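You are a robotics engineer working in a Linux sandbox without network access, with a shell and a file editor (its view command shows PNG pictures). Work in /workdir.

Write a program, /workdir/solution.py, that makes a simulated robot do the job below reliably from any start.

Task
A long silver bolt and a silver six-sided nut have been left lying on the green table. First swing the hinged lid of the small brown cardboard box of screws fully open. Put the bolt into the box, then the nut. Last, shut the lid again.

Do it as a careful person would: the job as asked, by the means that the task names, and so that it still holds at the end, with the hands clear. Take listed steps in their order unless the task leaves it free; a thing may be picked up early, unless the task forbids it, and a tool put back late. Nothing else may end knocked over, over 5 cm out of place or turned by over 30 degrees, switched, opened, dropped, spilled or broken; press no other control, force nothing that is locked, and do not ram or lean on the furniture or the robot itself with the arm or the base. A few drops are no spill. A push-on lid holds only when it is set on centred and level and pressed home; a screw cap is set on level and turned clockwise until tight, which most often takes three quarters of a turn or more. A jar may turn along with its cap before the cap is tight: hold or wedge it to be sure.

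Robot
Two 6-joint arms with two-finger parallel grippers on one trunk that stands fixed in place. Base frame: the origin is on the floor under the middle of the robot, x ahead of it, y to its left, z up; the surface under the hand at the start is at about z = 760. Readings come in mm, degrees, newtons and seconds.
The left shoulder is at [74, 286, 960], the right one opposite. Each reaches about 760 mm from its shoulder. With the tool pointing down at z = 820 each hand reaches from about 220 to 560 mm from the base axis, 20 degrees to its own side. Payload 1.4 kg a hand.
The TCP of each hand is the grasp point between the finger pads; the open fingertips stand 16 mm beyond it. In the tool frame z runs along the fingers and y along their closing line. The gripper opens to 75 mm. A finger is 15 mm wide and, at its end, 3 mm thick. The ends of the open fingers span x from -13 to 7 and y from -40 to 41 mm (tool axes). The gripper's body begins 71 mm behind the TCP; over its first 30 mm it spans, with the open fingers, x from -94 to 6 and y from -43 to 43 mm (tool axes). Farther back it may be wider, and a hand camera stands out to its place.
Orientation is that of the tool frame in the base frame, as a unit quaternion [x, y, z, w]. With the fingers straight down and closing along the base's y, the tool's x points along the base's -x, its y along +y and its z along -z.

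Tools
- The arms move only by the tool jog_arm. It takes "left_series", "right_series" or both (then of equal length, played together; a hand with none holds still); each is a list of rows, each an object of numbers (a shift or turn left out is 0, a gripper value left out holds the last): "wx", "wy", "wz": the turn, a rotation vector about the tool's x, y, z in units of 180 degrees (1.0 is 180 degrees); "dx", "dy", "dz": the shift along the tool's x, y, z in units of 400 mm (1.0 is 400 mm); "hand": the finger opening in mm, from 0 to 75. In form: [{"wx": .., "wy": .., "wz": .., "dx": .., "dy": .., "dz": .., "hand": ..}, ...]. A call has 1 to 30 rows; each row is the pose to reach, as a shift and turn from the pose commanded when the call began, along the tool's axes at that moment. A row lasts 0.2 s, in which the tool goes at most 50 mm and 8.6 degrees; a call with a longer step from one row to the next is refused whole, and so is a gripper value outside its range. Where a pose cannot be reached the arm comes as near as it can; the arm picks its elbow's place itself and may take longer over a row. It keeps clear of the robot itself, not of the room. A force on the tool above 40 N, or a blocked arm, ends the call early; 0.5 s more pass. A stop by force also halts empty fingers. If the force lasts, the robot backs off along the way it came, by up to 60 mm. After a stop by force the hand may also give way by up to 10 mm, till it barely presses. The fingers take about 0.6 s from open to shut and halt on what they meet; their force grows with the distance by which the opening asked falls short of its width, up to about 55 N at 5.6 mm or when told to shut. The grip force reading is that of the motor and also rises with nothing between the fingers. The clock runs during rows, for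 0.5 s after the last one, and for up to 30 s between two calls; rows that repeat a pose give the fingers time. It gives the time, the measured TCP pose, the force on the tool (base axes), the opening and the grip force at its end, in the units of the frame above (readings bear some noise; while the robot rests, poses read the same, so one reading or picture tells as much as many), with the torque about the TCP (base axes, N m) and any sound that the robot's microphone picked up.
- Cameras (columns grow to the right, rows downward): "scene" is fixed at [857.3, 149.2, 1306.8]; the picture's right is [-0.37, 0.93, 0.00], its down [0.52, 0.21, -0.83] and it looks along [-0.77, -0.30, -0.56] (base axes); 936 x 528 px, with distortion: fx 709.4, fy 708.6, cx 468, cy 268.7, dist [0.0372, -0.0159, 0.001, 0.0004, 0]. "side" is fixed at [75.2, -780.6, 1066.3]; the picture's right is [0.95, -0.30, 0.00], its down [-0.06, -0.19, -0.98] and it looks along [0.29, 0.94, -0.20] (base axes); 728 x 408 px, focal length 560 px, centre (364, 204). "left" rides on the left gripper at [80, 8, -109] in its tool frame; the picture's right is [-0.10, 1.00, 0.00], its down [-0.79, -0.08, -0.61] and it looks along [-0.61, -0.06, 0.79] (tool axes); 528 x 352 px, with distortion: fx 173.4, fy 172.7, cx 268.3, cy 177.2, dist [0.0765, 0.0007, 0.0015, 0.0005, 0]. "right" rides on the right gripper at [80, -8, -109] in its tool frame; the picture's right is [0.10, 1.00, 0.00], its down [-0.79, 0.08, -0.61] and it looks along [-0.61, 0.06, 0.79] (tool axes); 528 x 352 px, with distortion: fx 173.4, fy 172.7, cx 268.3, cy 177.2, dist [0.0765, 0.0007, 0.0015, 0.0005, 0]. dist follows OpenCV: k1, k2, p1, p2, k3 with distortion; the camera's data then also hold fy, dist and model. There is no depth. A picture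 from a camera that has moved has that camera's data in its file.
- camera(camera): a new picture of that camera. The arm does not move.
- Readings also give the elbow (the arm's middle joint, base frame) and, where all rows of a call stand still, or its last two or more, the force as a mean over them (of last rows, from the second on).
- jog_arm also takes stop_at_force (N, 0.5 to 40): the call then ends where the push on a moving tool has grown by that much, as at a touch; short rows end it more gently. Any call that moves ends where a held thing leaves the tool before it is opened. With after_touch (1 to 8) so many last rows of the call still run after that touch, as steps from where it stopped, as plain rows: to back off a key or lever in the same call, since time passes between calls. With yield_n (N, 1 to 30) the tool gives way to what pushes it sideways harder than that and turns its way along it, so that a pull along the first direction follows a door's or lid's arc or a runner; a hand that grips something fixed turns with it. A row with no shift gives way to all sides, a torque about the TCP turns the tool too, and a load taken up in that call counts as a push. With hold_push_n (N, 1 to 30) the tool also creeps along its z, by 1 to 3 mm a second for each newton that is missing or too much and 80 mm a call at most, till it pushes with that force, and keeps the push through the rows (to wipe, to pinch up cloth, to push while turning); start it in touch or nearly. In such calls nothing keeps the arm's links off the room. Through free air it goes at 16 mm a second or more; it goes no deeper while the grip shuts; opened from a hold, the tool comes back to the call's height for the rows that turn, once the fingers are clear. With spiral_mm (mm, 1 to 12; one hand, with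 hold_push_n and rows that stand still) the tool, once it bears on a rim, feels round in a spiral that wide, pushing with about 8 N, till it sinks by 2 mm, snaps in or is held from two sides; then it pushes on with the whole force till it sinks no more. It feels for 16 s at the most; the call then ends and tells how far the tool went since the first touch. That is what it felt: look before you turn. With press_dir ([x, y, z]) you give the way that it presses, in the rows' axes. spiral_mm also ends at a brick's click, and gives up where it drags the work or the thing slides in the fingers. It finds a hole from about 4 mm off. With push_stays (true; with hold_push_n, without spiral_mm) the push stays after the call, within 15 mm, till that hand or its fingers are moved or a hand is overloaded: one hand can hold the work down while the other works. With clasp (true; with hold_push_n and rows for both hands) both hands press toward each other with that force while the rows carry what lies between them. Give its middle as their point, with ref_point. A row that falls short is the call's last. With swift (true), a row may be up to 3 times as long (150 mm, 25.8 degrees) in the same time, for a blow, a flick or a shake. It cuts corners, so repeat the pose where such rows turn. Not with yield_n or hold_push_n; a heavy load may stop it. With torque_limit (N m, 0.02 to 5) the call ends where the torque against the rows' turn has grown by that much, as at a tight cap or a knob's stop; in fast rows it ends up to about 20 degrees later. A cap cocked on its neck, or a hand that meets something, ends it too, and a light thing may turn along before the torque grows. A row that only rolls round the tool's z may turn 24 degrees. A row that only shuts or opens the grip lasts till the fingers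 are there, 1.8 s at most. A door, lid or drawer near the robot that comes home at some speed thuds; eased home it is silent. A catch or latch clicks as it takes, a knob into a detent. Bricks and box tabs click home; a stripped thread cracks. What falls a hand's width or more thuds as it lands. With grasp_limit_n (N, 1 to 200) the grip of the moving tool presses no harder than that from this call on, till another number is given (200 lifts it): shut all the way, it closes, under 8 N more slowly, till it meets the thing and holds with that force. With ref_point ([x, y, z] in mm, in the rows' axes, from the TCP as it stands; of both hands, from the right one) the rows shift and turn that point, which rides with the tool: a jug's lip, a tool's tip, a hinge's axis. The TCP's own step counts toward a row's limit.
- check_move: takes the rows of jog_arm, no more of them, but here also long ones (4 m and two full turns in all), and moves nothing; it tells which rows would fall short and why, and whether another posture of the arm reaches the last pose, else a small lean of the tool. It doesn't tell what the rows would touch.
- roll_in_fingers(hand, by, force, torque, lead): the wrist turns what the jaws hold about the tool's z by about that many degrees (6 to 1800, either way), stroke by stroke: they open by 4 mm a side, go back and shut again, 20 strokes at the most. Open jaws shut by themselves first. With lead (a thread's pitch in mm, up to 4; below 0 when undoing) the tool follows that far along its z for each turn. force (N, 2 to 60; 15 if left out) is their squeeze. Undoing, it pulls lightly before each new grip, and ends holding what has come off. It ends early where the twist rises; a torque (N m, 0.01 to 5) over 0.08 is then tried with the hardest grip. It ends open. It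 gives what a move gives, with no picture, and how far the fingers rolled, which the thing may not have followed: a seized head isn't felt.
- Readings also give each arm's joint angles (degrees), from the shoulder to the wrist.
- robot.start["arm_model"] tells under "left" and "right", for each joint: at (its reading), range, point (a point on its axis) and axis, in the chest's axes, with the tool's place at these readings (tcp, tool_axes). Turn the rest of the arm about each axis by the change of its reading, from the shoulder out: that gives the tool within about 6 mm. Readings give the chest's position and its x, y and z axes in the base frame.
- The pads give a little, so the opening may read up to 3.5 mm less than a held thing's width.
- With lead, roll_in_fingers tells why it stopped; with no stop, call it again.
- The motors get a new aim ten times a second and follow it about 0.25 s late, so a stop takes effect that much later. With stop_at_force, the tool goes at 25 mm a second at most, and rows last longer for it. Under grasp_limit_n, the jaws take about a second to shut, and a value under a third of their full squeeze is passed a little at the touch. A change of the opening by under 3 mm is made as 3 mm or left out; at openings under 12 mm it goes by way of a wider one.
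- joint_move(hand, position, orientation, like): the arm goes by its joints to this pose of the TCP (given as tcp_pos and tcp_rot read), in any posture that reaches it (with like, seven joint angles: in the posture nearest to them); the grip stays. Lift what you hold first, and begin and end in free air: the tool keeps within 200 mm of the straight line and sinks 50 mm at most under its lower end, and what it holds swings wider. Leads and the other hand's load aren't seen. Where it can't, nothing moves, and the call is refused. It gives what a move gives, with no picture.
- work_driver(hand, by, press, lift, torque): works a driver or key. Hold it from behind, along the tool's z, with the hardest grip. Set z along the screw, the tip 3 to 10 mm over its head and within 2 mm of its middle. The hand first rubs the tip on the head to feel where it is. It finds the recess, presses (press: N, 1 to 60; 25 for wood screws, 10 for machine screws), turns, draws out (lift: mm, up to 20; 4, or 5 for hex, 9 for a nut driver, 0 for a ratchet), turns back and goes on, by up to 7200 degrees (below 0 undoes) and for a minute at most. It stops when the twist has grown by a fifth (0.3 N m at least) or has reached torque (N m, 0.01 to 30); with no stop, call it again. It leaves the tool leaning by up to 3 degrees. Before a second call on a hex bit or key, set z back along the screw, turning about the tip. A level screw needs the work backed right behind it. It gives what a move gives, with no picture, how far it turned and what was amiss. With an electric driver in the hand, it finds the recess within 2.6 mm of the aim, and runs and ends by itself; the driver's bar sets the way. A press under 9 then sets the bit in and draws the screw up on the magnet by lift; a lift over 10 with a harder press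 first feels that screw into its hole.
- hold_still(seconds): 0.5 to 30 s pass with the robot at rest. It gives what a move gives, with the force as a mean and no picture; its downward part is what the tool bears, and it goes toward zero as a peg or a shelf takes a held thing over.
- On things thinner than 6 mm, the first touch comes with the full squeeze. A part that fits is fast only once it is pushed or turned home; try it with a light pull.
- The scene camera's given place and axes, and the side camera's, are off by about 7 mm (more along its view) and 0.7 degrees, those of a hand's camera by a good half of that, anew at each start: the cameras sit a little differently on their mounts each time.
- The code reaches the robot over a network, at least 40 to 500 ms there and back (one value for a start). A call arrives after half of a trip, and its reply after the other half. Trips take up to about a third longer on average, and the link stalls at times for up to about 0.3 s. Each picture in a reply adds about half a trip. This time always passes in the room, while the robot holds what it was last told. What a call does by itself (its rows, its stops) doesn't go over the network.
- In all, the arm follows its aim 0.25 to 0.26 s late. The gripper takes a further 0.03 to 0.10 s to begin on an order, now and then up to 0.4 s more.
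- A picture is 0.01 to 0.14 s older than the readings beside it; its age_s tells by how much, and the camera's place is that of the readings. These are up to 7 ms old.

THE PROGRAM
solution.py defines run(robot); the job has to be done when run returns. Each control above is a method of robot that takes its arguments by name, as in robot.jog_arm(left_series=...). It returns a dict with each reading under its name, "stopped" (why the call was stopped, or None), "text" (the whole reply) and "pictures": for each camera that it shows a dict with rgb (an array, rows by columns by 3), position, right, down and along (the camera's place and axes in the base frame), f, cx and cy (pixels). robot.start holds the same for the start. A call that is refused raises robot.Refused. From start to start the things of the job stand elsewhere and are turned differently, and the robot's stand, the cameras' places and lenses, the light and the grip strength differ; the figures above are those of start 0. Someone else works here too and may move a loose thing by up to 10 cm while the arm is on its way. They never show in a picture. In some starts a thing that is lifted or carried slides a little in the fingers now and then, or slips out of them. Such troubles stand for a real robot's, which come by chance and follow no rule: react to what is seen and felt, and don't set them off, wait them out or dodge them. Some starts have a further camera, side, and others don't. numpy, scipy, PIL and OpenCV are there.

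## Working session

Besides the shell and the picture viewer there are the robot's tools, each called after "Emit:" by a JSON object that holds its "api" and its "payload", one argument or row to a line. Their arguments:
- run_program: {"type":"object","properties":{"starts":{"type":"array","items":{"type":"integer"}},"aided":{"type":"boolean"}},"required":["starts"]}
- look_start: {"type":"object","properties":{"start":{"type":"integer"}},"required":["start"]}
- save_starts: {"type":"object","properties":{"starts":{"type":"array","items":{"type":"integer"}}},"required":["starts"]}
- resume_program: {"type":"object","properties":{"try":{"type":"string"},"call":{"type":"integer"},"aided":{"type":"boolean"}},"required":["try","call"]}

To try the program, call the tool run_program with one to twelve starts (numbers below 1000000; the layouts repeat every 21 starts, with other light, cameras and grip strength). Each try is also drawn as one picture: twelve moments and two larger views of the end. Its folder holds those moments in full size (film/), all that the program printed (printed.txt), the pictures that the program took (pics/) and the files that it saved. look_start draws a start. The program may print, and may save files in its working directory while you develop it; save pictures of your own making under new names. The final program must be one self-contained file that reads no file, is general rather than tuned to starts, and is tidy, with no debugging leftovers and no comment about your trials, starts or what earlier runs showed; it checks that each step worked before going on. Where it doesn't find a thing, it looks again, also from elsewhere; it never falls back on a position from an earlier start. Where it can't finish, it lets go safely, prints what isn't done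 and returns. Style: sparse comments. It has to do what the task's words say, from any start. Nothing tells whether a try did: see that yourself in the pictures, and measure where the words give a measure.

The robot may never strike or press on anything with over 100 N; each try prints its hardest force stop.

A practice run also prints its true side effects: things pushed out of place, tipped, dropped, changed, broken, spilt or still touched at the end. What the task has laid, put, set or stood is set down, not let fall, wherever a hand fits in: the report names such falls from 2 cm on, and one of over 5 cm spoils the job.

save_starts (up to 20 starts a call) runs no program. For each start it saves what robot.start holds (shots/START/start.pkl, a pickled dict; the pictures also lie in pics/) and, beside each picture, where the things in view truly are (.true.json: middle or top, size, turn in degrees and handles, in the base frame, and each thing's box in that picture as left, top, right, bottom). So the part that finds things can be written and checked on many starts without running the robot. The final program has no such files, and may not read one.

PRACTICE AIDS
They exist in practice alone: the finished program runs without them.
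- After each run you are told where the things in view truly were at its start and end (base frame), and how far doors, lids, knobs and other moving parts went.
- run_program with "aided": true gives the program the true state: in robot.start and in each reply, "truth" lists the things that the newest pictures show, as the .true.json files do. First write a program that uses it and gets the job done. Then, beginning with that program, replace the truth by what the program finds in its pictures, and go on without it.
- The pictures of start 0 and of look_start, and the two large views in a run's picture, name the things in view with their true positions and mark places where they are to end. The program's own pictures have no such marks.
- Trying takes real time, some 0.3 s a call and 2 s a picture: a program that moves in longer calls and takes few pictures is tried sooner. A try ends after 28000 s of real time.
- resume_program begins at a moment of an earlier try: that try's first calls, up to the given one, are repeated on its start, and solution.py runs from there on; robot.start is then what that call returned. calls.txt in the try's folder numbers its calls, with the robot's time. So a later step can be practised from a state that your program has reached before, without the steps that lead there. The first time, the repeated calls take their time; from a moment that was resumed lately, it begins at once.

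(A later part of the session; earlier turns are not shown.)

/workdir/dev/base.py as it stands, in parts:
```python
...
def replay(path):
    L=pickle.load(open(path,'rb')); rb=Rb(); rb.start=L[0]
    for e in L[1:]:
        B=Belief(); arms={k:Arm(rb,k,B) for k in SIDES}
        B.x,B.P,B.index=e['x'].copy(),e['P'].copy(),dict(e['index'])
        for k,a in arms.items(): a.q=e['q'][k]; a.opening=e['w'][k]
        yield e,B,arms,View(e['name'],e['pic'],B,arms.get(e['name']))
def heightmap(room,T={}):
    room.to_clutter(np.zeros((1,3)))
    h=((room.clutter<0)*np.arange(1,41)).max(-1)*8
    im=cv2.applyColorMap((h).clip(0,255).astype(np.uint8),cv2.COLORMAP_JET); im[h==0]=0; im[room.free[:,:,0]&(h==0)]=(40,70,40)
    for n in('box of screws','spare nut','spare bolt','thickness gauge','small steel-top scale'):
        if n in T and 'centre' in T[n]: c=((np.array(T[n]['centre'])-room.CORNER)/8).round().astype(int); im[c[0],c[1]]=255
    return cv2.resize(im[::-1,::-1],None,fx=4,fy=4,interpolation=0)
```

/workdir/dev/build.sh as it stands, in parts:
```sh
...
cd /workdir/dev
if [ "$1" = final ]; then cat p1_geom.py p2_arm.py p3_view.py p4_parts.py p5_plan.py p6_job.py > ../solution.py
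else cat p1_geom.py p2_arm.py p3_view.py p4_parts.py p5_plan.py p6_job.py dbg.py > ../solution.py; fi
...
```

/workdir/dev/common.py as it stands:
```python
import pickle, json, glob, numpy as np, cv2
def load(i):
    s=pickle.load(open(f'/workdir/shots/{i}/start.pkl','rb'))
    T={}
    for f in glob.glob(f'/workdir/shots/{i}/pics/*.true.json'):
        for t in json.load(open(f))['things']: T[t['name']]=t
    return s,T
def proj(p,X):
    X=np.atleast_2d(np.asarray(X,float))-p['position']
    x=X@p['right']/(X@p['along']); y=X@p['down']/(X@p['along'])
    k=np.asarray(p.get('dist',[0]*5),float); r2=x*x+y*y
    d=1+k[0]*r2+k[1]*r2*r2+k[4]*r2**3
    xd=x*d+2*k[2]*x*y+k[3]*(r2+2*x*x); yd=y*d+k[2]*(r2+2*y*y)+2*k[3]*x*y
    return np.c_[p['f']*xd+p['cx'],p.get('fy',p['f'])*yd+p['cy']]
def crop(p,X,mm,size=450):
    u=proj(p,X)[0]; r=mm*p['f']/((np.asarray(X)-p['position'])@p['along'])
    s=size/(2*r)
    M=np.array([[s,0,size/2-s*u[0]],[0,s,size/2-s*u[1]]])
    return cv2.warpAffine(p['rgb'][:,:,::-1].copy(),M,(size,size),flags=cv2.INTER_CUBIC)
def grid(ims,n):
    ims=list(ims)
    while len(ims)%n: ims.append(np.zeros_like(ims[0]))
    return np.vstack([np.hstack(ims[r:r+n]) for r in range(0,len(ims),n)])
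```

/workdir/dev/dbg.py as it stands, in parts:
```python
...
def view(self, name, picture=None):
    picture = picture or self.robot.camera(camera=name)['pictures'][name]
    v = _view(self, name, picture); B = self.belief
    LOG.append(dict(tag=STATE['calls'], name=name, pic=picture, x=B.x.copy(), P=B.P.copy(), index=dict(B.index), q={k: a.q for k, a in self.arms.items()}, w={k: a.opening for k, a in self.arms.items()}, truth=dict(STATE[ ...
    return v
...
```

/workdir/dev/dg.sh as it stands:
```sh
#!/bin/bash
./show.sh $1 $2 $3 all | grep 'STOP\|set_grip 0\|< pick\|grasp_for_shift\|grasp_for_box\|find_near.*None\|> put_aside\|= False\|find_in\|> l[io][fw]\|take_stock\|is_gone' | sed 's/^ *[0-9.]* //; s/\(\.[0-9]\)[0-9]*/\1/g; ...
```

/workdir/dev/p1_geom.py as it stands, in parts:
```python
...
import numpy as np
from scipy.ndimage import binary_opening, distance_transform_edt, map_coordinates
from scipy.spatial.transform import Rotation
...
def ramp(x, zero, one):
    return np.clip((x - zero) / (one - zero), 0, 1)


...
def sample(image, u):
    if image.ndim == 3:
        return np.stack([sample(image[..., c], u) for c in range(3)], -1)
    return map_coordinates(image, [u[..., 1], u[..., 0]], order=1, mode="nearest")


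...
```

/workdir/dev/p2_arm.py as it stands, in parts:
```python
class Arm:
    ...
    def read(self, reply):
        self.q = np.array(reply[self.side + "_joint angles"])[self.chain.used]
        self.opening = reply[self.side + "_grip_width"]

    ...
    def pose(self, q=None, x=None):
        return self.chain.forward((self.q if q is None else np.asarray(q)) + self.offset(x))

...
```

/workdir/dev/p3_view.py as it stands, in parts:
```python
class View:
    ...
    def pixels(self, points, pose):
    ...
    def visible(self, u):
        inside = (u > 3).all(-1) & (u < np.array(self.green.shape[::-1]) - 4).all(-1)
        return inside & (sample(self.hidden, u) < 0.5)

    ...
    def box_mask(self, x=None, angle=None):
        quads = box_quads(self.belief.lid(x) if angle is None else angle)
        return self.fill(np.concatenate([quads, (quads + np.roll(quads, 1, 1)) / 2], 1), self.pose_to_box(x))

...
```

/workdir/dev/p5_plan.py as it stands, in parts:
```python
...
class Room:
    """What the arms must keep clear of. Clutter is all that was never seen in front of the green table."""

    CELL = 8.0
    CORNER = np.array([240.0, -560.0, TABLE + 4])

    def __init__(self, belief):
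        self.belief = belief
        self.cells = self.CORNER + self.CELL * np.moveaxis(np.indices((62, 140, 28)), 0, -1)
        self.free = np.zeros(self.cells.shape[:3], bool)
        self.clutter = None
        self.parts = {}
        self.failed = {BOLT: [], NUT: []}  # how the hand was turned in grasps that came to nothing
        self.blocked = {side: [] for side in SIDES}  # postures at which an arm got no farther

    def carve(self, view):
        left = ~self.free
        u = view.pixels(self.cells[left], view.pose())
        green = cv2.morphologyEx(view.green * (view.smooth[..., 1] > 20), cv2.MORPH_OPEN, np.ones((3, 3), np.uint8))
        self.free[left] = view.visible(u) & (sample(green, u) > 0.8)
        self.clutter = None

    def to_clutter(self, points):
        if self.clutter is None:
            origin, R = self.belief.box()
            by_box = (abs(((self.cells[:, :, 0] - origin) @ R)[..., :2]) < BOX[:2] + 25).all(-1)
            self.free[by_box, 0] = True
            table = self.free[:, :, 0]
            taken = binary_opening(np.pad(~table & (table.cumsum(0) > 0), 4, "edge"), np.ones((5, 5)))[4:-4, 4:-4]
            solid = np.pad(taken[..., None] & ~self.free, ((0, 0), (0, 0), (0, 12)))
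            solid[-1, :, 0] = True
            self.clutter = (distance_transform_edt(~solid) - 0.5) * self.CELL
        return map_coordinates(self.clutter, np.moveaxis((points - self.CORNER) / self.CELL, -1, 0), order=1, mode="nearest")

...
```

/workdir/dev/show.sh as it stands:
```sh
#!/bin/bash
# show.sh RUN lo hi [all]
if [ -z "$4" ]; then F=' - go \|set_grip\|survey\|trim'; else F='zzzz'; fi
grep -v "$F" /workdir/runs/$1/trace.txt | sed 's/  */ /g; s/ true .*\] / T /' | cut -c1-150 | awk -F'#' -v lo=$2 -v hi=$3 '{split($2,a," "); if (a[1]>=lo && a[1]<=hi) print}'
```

```bash
cd /workdir/dev; ./dg.sh 017_start117 406 700 | grep -v 'w0.3 $\|nut = None' | head -40; ./show.sh 017_start117 20 82 all | cut -c1-170 | head -120; cat pics.py; cat /tmp/w4.py
```

```text
#463 stock nut[ 474. -115.3] y9 w0.8 
#463 shift nut = Move(18.6 right y-81 p15 r15) 
#466 shift nut = Move(19.6 right y-81 p15 r15) 
#491 set_grip 0 = None w 0.0 
#494 < pick = None 
#498 stock nut[ 505. -106.9] y-25 w1.5 
#498 > lift_lid 
#522 stock nut[ 505.2 -106.8] y-25 w1.5 
#522 > lower_lid 
#534 stock nut[ 505.3 -106.6] y-26 w1.4 
#534 shift nut = Move(15.2 right y94 p0 r-16) 
#546 set_grip 0 = None w 16.1 
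#547 < pick = Move(15.2 right y95 p0 r-16) 
#547 > put_aside nut Move(15.2 right y95 p0 r-16)
#556 stock nut[ 343.7 -217.6] y1 w1.6 
#556 box nut = Move(2.2 right y61 p0 r0) 
#556 > lift_lid 
#580 stock nut[ 343.3 -217.6] y1 w1.9 
#580 box nut = Move(2.2 right y61 p0 r0) 
#596 set_grip 0 = None w 15.4 
#597 < pick = Move(2.2 right y58 p0 r0) 
#609 find_in_box right = {'bolt': 7.0} score [0.8, 0.6] 
#609 peer nut = False 
#613 stock 
#613 > lower_lid 
#625 stock 
 34.3 #20 - look scene right left = [scene,right,left] box [378.3 -44.3 0.5] lid 0.8 T -0.0 (4.3s)
 34.3 #20 - take_stock [scene,right,left] = None nut[ 449.3 -123.6] yaw 9 w1.5 bolt[438.7 110.4] yaw -156 w1.1 
 34.3 #20 < survey = None 
 34.3 #20 - grasp_for_box bolt = Move(17.7 left yaw 24 pitch 30 roll -17 end [441.6 111.1 762.7]) 
 34.3 #20 - grasp_for_box nut = None (2.4s)
 34.3 #20 - grasp_for_shift nut = Move(8.1 right yaw -81 pitch 15 roll 15 end [ 449.3 -123.6 763.2]) 
 34.3 #20 > pick nut .
 34.3 #20 - grasp_for_shift nut = Move(8.1 right yaw -81 pitch 15 roll 15 end [ 449.3 -123.6 763.2]) 
 51.0 #21 - travel right [ 25.4 24.4 108.3 38. 108.3 102.3] 34.00 = True 
 51.0 #23 - look right scene = [right,scene] box [378.2 -43.7 0.5] lid 0.4 T -0.0 
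 51.0 #23 - find_near right nut[ 449.3 -123.6] yaw 9 w1.5 = nut[ 448.1 -122.3] yaw 11 w1.0 
 55.9 #26 - go [ 441.7 -124.1 787.2] . [ 3. 0. 16.] = None err [-1.4 -0.1 -0.6] w 34.3 
 55.9 #27 - find_near right nut[ 448.1 -122.3] yaw 11 w1.0 = nut[ 451.4 -122.9] yaw 9 w1.0 
 57.8 #28 - go [ 449.8 -123.4 769.2] . [ 3. 0. 16.] = None err [-0.6 -0.3 -1.6] w 34.3 
 57.8 #29 - find_near right nut[ 451.4 -122.9] yaw 9 w1.0 = nut[ 451.5 -122.9] yaw 12 cut w0.3 
 57.8 #29 > touch_down Move(8.1 right yaw -79 pitch 15 roll 15 end [ 449.3 -123.6 763.2]) nut[ 451.4 -122.9] yaw 9 w1.0
 59.4 #30 - go [ 451.4 -122.9 758.2] . [ 3. 0. 16.] = None err [-1.8 0.3 7.7] w 34.3 
 59.4 #31 - find_near right nut[ 451.4 -122.9] yaw 9 w1.0 = nut[ 451.1 -121.9] yaw 8 cut w0.3 
 59.4 #31 < touch_down = None 
 60.9 #32 - go [ 449.6 -122.6 762.8] . [ 3. 0. 16.] = None err [ 0.3 -0.7 1.5] w 23.5 
 62.4 #33 - set_grip 0 = None w 0.0 
 64.3 #34 - go [ 441.7 -124.8 795.8] . [ 3. 0. 16.] = None err [-0.4 -1.6 -0.9] w 0.0 
 64.3 #34 > let_go 
 65.9 #35 - set_grip 10.00 = None w 10.1 
 67.0 #36 - go [ 441.5 -127.8 820. ] . = None err [-1. 0.4 -1.4] w 10.1 
 67.0 #36 < let_go = None 
 67.0 #36 < pick = None 
 67.0 #36 > survey 
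 72.6 #37 - travel right [ -8.2 -20.5 126.4 47. 81.2 -16.9] 75.00 = True 
 72.6 #40 - look scene right left = [scene,right,left] box [378.4 -44.1 0.5] lid 0.2 T -0.0 (4.9s)
 72.6 #40 - take_stock [scene,right,left] = None bolt[439. 110.8] yaw -156 w1.1 nut[ 461.6 -122.8] yaw -6 w1.2 
 72.6 #40 < survey = None 
 72.6 #40 - grasp_for_box nut = None (2.4s)
 72.6 #40 - grasp_for_shift nut = Move(10.9 right yaw 99 pitch 30 roll -14 end [ 461.6 -122.8 763.2]) 
 72.6 #40 > pick nut .
 72.6 #40 - grasp_for_shift nut = Move(10.9 right yaw 99 pitch 30 roll -14 end [ 461.6 -122.8 763.2]) 
 88.1 #41 - travel right [ 18.1 24.3 111.9 22.9 64.4 -72.2] 34.00 = True 
 88.1 #43 - look right scene = [right,scene] box [378.9 -43.6 0.5] lid 0.5 T -0.0 
 88.1 #43 - find_near right nut[ 461.6 -122.8] yaw -6 w1.2 = nut[ 462.5 -125. ] yaw -12 w1.0 
 91.9 #45 - go [ 456.6 -124.5 787.2] . [ 4.5 0. 16. ] = None err [ 1.3 -0.4 -0.6] w 33.6 
 91.9 #46 - find_near right nut[ 462.5 -125. ] yaw -12 w1.0 = nut[ 464.2 -123.7] yaw -11 w1.0 
 95.2 #49 - go [ 462.7 -123.6 769.2] . [ 4.5 0. 16. ] = None err [ 0.2 -0.5 -0.6] w 33.6 
 95.2 #50 - find_near right nut[ 464.2 -123.7] yaw -11 w1.0 = nut[ 464.6 -126.4] yaw -9 w1.0 
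 95.2 #50 > touch_down Move(10.9 right yaw 93 pitch 30 roll -14 end [ 461.6 -122.8 763.2]) nut[ 464.6 -126.4] yaw -9 w1.0
 96.8 #51 - go [ 464.6 -126.4 758.2] . [ 4.5 0. 16. ] = None err [-0.3 2.1 7.1] w 33.6 
 96.8 #52 - find_near right nut[ 464.6 -126.4] yaw -9 w1.0 = nut[ 464.3 -126.1] yaw -12 w1.0 
 96.8 #52 < touch_down = None 
 98.3 #53 - go [ 464.3 -124.3 762.2] . [ 4.5 0. 16. ] = None err [-0.3 1.7 1.4] w 22.8 
 99.8 #54 - set_grip 0 = None w 0.0 
101.7 #55 - go [ 456.9 -123.7 795.2] . [ 4.5 0. 16. ] = None err [-2.3 -1.5 -2.7] w 0.0 
101.7 #55 > let_go 
103.2 #56 - set_grip 10.00 = None w 10.1 
104.4 #57 - go [ 454.5 -122.6 820. ] . = None err [1.4 1.2 1.4] w 10.1 
104.4 #57 < let_go = None 
104.4 #57 < pick = None 
104.4 #57 > survey 
109.4 #58 - travel right [ -8.4 -20.5 126.3 47.6 80.9 -16.8] 75.00 = True 
109.4 #61 - look scene right left = [scene,right,left] box [378.9 -44. 0.5] lid 0.2 T -0.0 (5.3s)
109.4 #61 - take_stock [scene,right,left] = None bolt[439.3 111. ] yaw -156 w1.1 nut[ 472.7 -115.6] yaw 20 w1.1 
109.4 #61 < survey = None 
109.4 #61 - grasp_for_box nut = None (2.6s)
109.4 #61 - grasp_for_shift nut = Move(16.1 right yaw 95 pitch 15 roll -15 end [ 472.7 -115.6 763.2]) 
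109.4 #61 > pick nut .
109.4 #61 - grasp_for_shift nut = Move(16.1 right yaw 95 pitch 15 roll -15 end [ 472.7 -115.6 763.2]) 
126.7 #62 - travel right [ 25.6 28.8 103.4 29.8 82.3 -66.5] 34.00 = True 
126.7 #64 - look right scene = [right,scene] box [379.3 -43.5 0.5] lid 0.5 T -0.0 
126.7 #64 - find_near right nut[ 472.7 -115.6] yaw 20 w1.1 = nut[ 473.7 -116.9] yaw 22 w1.0 
129.6 #65 - go [ 467.1 -117.3 787.2] . [ 3. 0. 16.] = None err [-0.7 -1. -0.9] w 33.6 
129.6 #66 - find_near right nut[ 473.7 -116.9] yaw 22 w1.0 = nut[ 476.1 -118. ] yaw 21 w1.0 
133.9 #70 - go [ 474.4 -118.1 769.2] . [ 3. 0. 16.] = None err [5.9 2.9 3.4] w 33.8 
133.9 #71 - find_near right nut[ 476.1 -118. ] yaw 21 w1.0 = nut[ 476. -116.8] yaw 17 cut w0.3 
133.9 #71 > touch_down Move(16.1 right yaw 97 pitch 15 roll -15 end [ 472.7 -115.6 763.2]) nut[ 476.1 -118. ] yaw 21 w1.0
135.7 #72 - go [ 476.1 -118. 758.2] . [ 3. 0. 16.] = None err [ 5.7 2.4 13.9] w 33.6 
135.7 #73 - find_near right nut[ 476.1 -118. ] yaw 21 w1.0 = nut[ 476.2 -117.7] yaw 20 cut w0.3 
135.7 #73 < touch_down = None 
137.6 #74 - go [ 481.8 -115.6 769.1] . [ 3. 0. 16.] = None err [4.9 1. 4.8] w 22.6 
139.1 #75 - set_grip 0 = None w 0.0 
141.0 #76 - go [ 473.5 -116. 802.1] . [ 3. 0. 16.] = None err [-2.4 -0.9 -1. ] w 0.0 
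141.0 #76 > let_go 
142.6 #77 - set_grip 10.00 = None w 10.1 
143.7 #78 - go [ 471. -115.4 820. ] . = None err [ 1.7 1.6 -1.7] w 10.1 
143.7 #78 < let_go = None 
143.7 #78 < pick = None 
143.7 #78 > survey 
149.1 #79 - travel right [ -8.4 -20.5 126.3 47.7 80.9 -16.9] 75.00 = True 
149.1 #82 - look scene right left = [scene,right,left] box [379.3 -44. 0.5] lid 0.0 T -0.0 (5.3s)
149.1 #82 - take_stock [scene,right,left] = None bolt[439.6 111.1] yaw -156 w1.1 
149.1 #82 < survey = None 
149.1 #82 > lift_lid 
149.1 #82 - plan_opening . . 0.05 = Move(2.4 right yaw 76 pitch 0 roll -55 end [443.2 -43.4 869.8]) 
import sys,pickle,cv2,numpy as np
from common import grid
ims=[]
for a in sys.argv[1:]:
    if '_' in a: L=pickle.load(open(f'/workdir/runs/{a}/log.pkl','rb'))[1:]; run=a; continue
    e=[e for e in L if e['tag']==int(a)][0]; im=cv2.resize(e['pic']['rgb'][:,:,::-1],(528,352),interpolation=cv2.INTER_AREA)
    cv2.putText(im,run+' '+a+' '+e['name'],(5,20),0,.6,(0,255,255),1); ims.append(im)
cv2.imwrite('/tmp/a.png',grid(ims,3 if len(ims)>4 else 2))
import sys; sys.path.insert(0,'/workdir/dev')
from base import *
run=sys.argv[1]; tags=[int(a) for a in sys.argv[2:]]
ims=[]
for e,B,arms,v in replay(f'/workdir/runs/{run}/log.pkl'):
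    if e['tag'] in tags:
        im=np.ascontiguousarray(e['pic']['rgb'][:,:,::-1])
        pts,_=box_edges(B.lid())
        for u in v.pixels(pts,v.pose_to_box()): cv2.circle(im,tuple(int(x) for x in u),1,(255,0,255),-1)
        if not v.arm:
            for a in arms.values():
                p,R=a.pose(); f,r=hand_balls(a.opening,a.sign)
                for u in v.pixels(p+np.r_[f[::7,:3],r[:8,:3]]@R.T,v.pose()): cv2.circle(im,tuple(int(x) for x in u),1,(0,255,255),-1)
            c=v.pixels(arms['right'].point(),v.pose()).astype(int); y0=np.clip(c[1]-230,0,528-352); x0=np.clip(c[0]-264,0,936-528); im=np.ascontiguousarray(im[y0:y0+352,x0:x0+528])
        cv2.putText(im,str(e['tag']),(5,20),0,.6,(0,255,255),1); ims.append(im)
cv2.imwrite('/tmp/a.png',grid(ims,3 if len(ims)>4 else 2))
```

```bash
cd /workdir/dev; python pics.py 017_start117 22 27 29 31 52 66 71 73 ; cat base.py
```

```text
from common import *
import time,os
for f in('p1_geom','p2_arm','p3_view','p4_parts','p5_plan'):
    if os.path.exists('/workdir/dev/'+f+'.py'): exec(open('/workdir/dev/'+f+'.py').read())
np.set_printoptions(precision=1,suppress=True,linewidth=200)
class Rb: pass
def setup(i):
    s,T=load(i); rb=Rb(); rb.start=s
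    B=Belief(); B.add('box',[1,1,1]); B.add('lid',[1]); arms={k:Arm(rb,k,B) for k in SIDES}
    V={k:View(k,p,B,arms.get(k)) for k,p in s['pictures'].items()}
    for k in SIDES: fit_fingers(V[k])
    search_box(V['scene'],range(-180,180,15),[0]); [fit_box(V[k]) for k in('side','left','right')]
    return s,T,B,arms,V
def replay(path):
    L=pickle.load(open(path,'rb')); rb=Rb(); rb.start=L[0]
    for e in L[1:]:
        B=Belief(); arms={k:Arm(rb,k,B) for k in SIDES}
        B.x,B.P,B.index=e['x'].copy(),e['P'].copy(),dict(e['index'])
        for k,a in arms.items(): a.q=e['q'][k]; a.opening=e['w'][k]
        yield e,B,arms,View(e['name'],e['pic'],B,arms.get(e['name']))
def heightmap(room,T={}):
    room.to_clutter(np.zeros((1,3)))
    h=((room.clutter<0)*np.arange(1,41)).max(-1)*8
    im=cv2.applyColorMap((h).clip(0,255).astype(np.uint8),cv2.COLORMAP_JET); im[h==0]=0; im[room.free[:,:,0]&(h==0)]=(40,70,40)
    for n in('box of screws','spare nut','spare bolt','thickness gauge','small steel-top scale'):
        if n in T and 'centre' in T[n]: c=((np.array(T[n]['centre'])-room.CORNER)/8).round().astype(int); im[c[0],c[1]]=255
    return cv2.resize(im[::-1,::-1],None,fx=4,fy=4,interpolation=0)
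```

View /tmp/a.png

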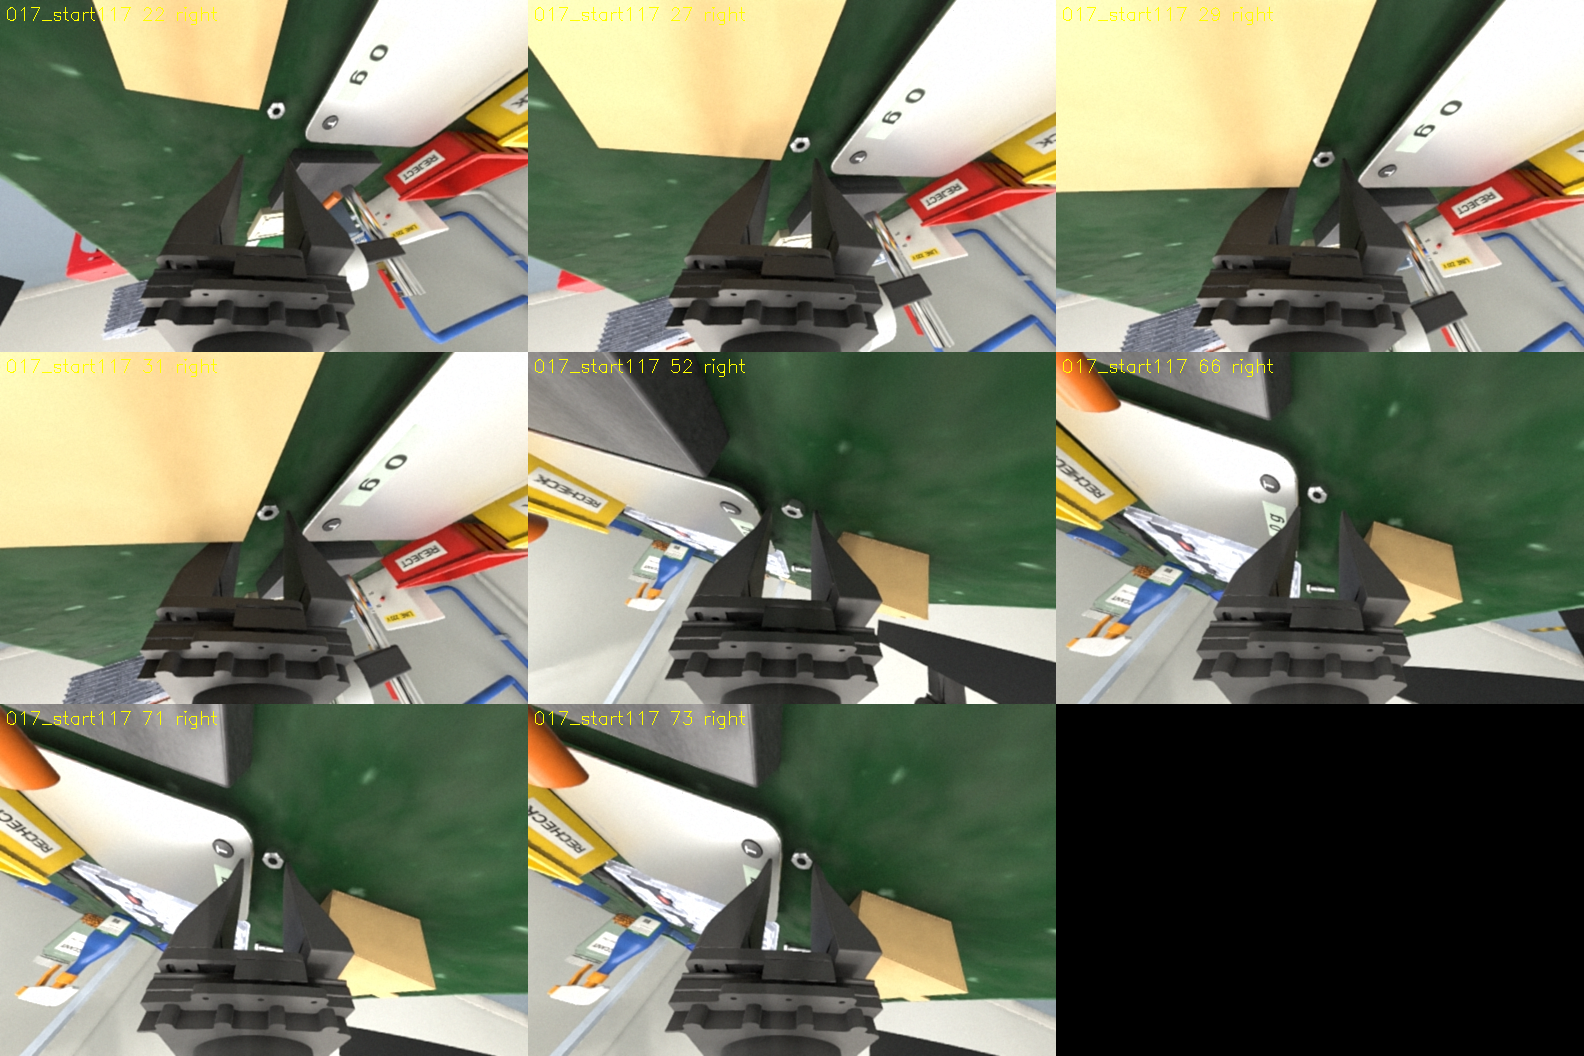

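```bash
cd /workdir/dev; cat > /tmp/w9.py <<'E'
import sys; sys.path.insert(0,'/workdir/dev')
from base import *
run=sys.argv[1]; last=int(sys.argv[2]); ys=[float(a) for a in sys.argv[3:]]
room=None
for e,B,arms,v in replay(f'/workdir/runs/{run}/log.pkl'):
    if e['tag']>last: break
    if room is None: room=Room(B)
    room.belief=B
    if e['tag']>0: room.carve(v)
    T=e['truth']
for n,t in T.items():
    if 'centre' in t and 'M5' not in t['name'] and 380<t['centre'][0]<700: print(n,t['centre'],t['size'],t['yaw'])
room.to_clutter(np.zeros((1,3)))
h=((room.clutter<0)*np.arange(1,41)).max(-1)*8
print('x',room.cells[20:45,0,0,0].astype(int))
for y in ys:
    j=int(round((y+560)/8)); print(int(y),h[20:45,j])
E
python /tmp/w9.py 017_start117 20 -170 -150 -125 -100 -75 -50 0 50 90 110 130
```

```text
spare bolt [443.0, 107.0, 769.0] [58.0, 20.0, 17.0] -153.0
spare nut [452.0, -131.0, 764.0] [19.0, 16.0, 8.0] 129.0Traceback (most recent call last):
  File "/tmp/w9.py", line 12, in <module>
    if 'centre' in t and 'M5' not in t['name'] and 380<t['centre'][0]<700: print(n,t['centre'],t['size'],t['yaw'])
                                                                                               ~^^^^^^^^
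KeyError: 'size'
```

```bash
cd /workdir/dev; python - <<'E'
import pickle,cv2
L=pickle.load(open('/workdir/runs/017_start117/log.pkl','rb'))[1:]
e=[e for e in L if e['name']=='scene' and e['tag']>=18][0]
cv2.imwrite('/tmp/a.png',e['pic']['rgb'][:,:,::-1])
E
```

```text
(no output)
```

View /tmp/a.png

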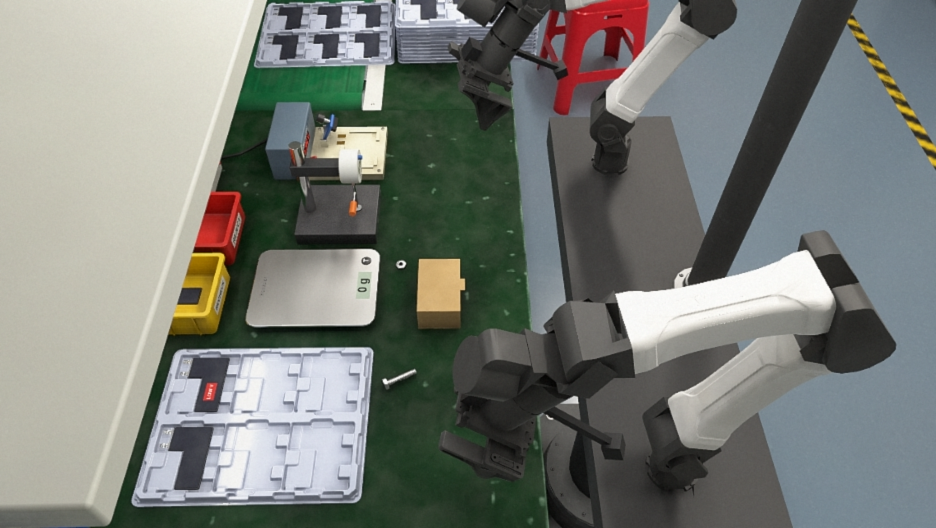

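```bash
cd /workdir/dev; ls /workdir/runs | tr '\n' ' '; python - <<'E'
import pickle
L=pickle.load(open('/workdir/runs/017_start117/log.pkl','rb'))
T=L[8]['truth']
for n,t in T.items():
    if 'M5' not in n: print(n,{k:v for k,v in t.items() if k in('centre','size','yaw','top')})
E
cat common.py
```

```text
003_start0 004_start0 004_start11 004_start12 004_start2 005_start4 006_start0 006_start1 006_start14 006_start19 006_start20 006_start3 006_start5 006_start7 007_start4 008_start19 008_start9 009_start11 009_start12 009_start16 009_start19 009_start6 009_start8 010_start6 011_start19 011_start6 012_start12 012_start26 012_start31 012_start34 012_start36 012_start38 012_start39 012_start6 013_start26 013_start6 014_start12 014_start21 014_start22 014_start23 014_start39 014_start6 015_start108 015_start110 015_start111 015_start112 015_start113 015_start114 015_start116 015_start117 015_start119 015_start121 015_start123 015_start125 016_start117 016_start132 016_start134 016_start137 016_start138 016_start142 017_start117 017_start132 017_start134 017_start137 017_start138 screw box lid {'centre': [379.0, -50.0, 811.0]}
spare bolt {'centre': [443.0, 107.0, 769.0], 'size': [58.0, 20.0, 17.0], 'yaw': -153.0}
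spare nut {'centre': [452.0, -131.0, 764.0], 'size': [19.0, 16.0, 8.0], 'yaw': 129.0}
box of screws {'centre': [380.0, -50.0, 785.0], 'size': [112.0, 72.0, 50.0], 'yaw': -90.0}
gauge zero key {'centre': [519.0, -250.0, 921.0]}
orange gauge lifter {'centre': [538.0, -225.0, 828.0]}
small steel-top scale tare button {'centre': [514.0, -130.0, 779.0]}
lot card {'centre': [535.0, 410.0, 760.0], 'size': [127.0, 76.0, 0.0], 'yaw': -97.0}
insulating tape strip {'centre': [502.0, 561.0, 763.0], 'size': [40.0, 60.0, 0.0], 'yaw': -90.0}
thickness gauge {'centre': [575.0, -250.0, 855.0], 'size': [130.0, 150.0, 190.0], 'yaw': -90.0}
tape liner plate {'centre': [513.0, 538.0, 761.0], 'size': [96.0, 66.0, 3.0], 'yaw': -90.0}
small steel-top scale {'centre': [600.0, -75.0, 769.0], 'size': [170.0, 220.0, 18.0], 'yaw': -90.0}
ink pad {'centre': [664.0, 420.0, 767.0], 'size': [110.0, 72.0, 14.0], 'yaw': -90.0}
cell tray {'centre': [655.0, 175.0, 766.0], 'size': [264.0, 330.0, 12.0], 'yaw': -90.0}
blue tester clamp {'centre': [614.0, -461.0, 816.0]}
red-flagged battery cell {'centre': [755.0, 113.0, 767.0], 'size': [98.0, 61.0, 4.0], 'yaw': -90.0}
battery cell {'centre': [755.0, 237.0, 767.0], 'size': [98.0, 61.0, 4.0], 'yaw': -90.0}
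cell tabs {'centre': [792.0, 82.0, 767.0]}
import pickle, json, glob, numpy as np, cv2
def load(i):
    s=pickle.load(open(f'/workdir/shots/{i}/start.pkl','rb'))
    T={}
    for f in glob.glob(f'/workdir/shots/{i}/pics/*.true.json'):
        for t in json.load(open(f))['things']: T[t['name']]=t
    return s,T
def proj(p,X):
    X=np.atleast_2d(np.asarray(X,float))-p['position']
    x=X@p['right']/(X@p['along']); y=X@p['down']/(X@p['along'])
    k=np.asarray(p.get('dist',[0]*5),float); r2=x*x+y*y
    d=1+k[0]*r2+k[1]*r2*r2+k[4]*r2**3
    xd=x*d+2*k[2]*x*y+k[3]*(r2+2*x*x); yd=y*d+k[2]*(r2+2*y*y)+2*k[3]*x*y
    return np.c_[p['f']*xd+p['cx'],p.get('fy',p['f'])*yd+p['cy']]
def crop(p,X,mm,size=450):
    u=proj(p,X)[0]; r=mm*p['f']/((np.asarray(X)-p['position'])@p['along'])
    s=size/(2*r)
    M=np.array([[s,0,size/2-s*u[0]],[0,s,size/2-s*u[1]]])
    return cv2.warpAffine(p['rgb'][:,:,::-1].copy(),M,(size,size),flags=cv2.INTER_CUBIC)
def grid(ims,n):
    ims=list(ims)
    while len(ims)%n: ims.append(np.zeros_like(ims[0]))
    return np.vstack([np.hstack(ims[r:r+n]) for r in range(0,len(ims),n)])
```

```bash
cd /workdir/dev; cat > /tmp/w10.py <<'E'
import sys; sys.path.insert(0,'/workdir/dev')
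from base import *
rows=[]
for run in sys.argv[1:]:
    vs=[]
    for e,B,arms,v in replay(f'/workdir/runs/{run}/log.pkl'):
        if e['tag']>7: break
        if e['tag']>0 and v.name not in [w.name for w in vs]: vs.append(v)
    x,y=np.mgrid[760:300:-4,500:-560:-4].astype(float)
    P=np.stack([x,y,np.full_like(x,775)],-1)
    row=[]
    for n in('scene','left','right'):
        v=[w for w in vs if w.name==n][0]
        u=v.pixels(P,v.pose()); im=sample(v.rgb,u)*v.visible(u)[...,None]
        g=np.median(v.smooth[...,1][v.green>0.9])
        im=np.ascontiguousarray(im[...,::-1].astype(np.uint8)); cv2.putText(im,'%s %d'%(run[-3:],g),(2,110),0,.4,(0,255,255),1)
        row.append(im)
    rows.append(np.hstack(row))
cv2.imwrite('/tmp/a.png',grid(rows,2))
E
python /tmp/w10.py 015_start108 015_start110 015_start111 015_start112 015_start113 015_start114 015_start116 015_start117 015_start119 015_start121 015_start123 015_start125 016_start132 016_start134 016_start137 016_start138
```

```text
(no output)
```

View /tmp/a.png

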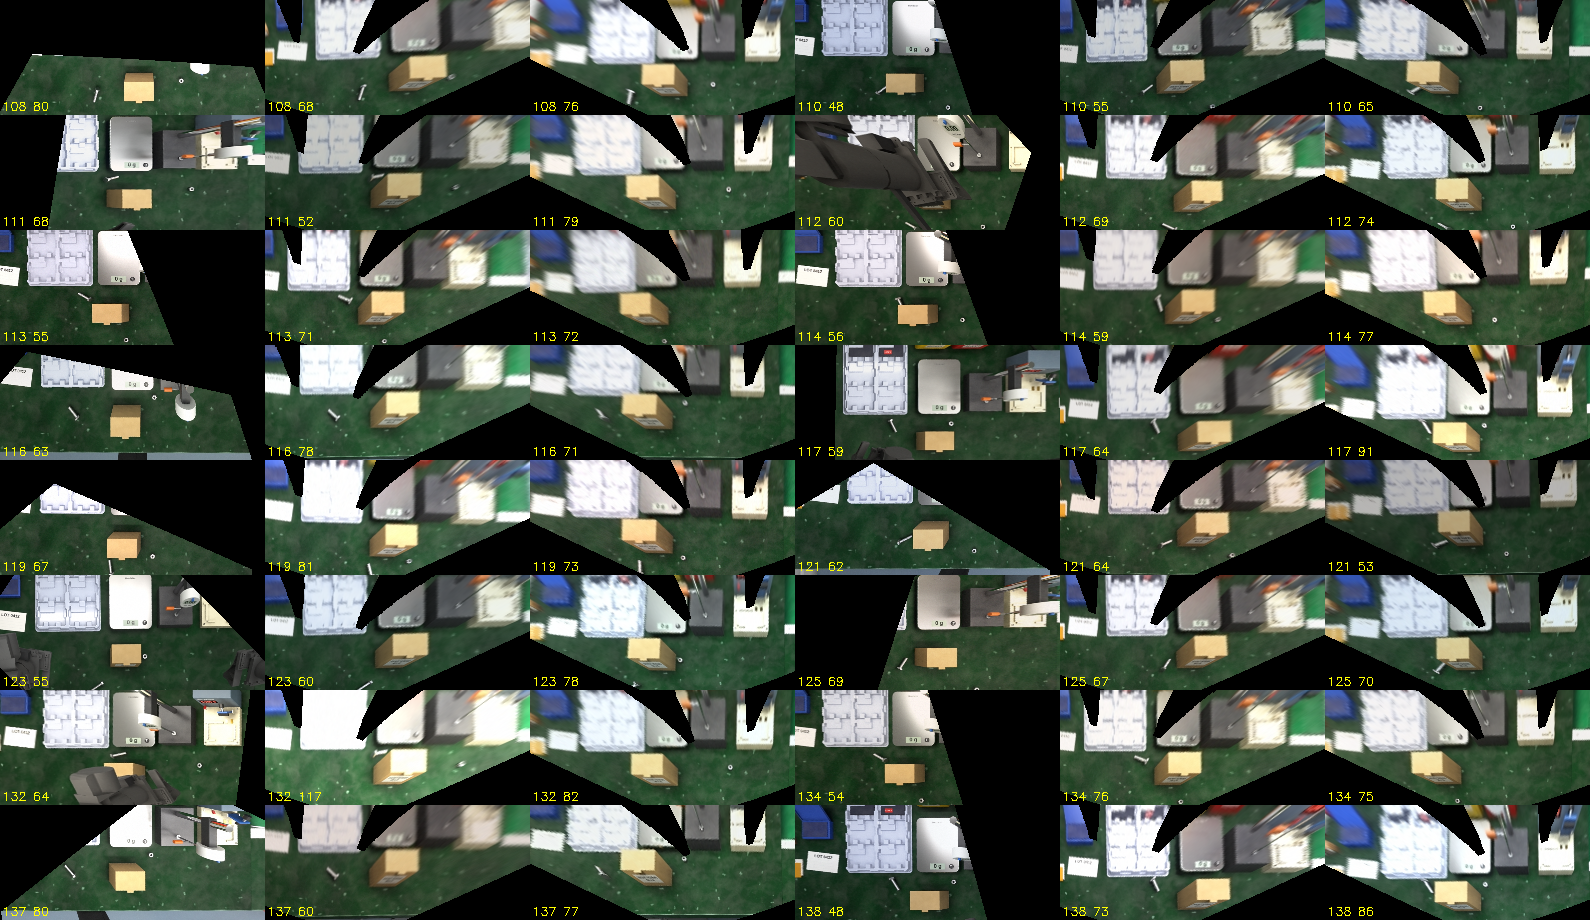

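```bash
cd /workdir/dev; cp p*.py bak/; python - <<'E'
import re
s=open('p5_plan.py').read()
s=s.replace('''    """What the arms must keep clear of. Clutter is all that was never seen in front of the green table."""
''','''    """What the arms must keep clear of.

    Clutter is all that was never seen in front of the green table; broad pale tops (trays, scales) count as low.
    """
''')
s=s.replace('''        self.clutter = None
        self.parts = {}''','''        self.paleness = np.zeros(self.cells.shape[:2])
        self.clutter = None
        self.parts = {}''')
s=s.replace('''        self.free[left] = view.visible(u) & (sample(green, u) > 0.8)
''','''        self.free[left] = view.visible(u) & (sample(green, u) > 0.8)
        if view.green.mean() > 0.02:
            u = view.pixels(self.cells[:, :, 1], view.pose())
            brightness = sample(view.smooth[..., ::2].mean(-1), u) / np.median(view.smooth[view.green > 0.5, 1])
            self.paleness += (ramp(brightness, 1.2, 2.2) - 0.5) * view.visible(u) * (1 - sample(view.box_mask(), u))
''')
s=s.replace('''            solid[-1, :, 0] = True
''','''            solid[binary_dilation(binary_opening(self.paleness > 0.1, np.ones((5, 7))), np.ones((7, 7))), 3:] = False
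            solid[-1, :, 0] = True
''')
open('p5_plan.py','w').write(s)
s=open('p1_geom.py').read()
s=s.replace('import binary_opening,','import binary_dilation, binary_opening,')
open('p1_geom.py','w').write(s)
E
cat > /tmp/w11.py <<'E'
import sys; sys.path.insert(0,'/workdir/dev')
from base import *
ims=[]
for run in sys.argv[1:]:
    room=None
    for e,B,arms,v in replay(f'/workdir/runs/{run}/log.pkl'):
        if e['tag']>7: break
        if room is None: room=Room(B)
        room.belief=B
        if e['tag']>0 : room.carve(v)
        T=e['truth']
    im=np.ascontiguousarray(heightmap(room,T)); cv2.putText(im,run[-3:],(2,240),0,.5,(0,255,255),1); ims.append(im)
cv2.imwrite('/tmp/a.png',grid(ims,3))
E
python /tmp/w11.py 015_start108 015_start110 015_start111 015_start112 015_start113 015_start114 015_start116 015_start117 015_start119 015_start121 015_start123 015_start125 016_start132  016_start137 016_start138
```

```text
(no output)
```

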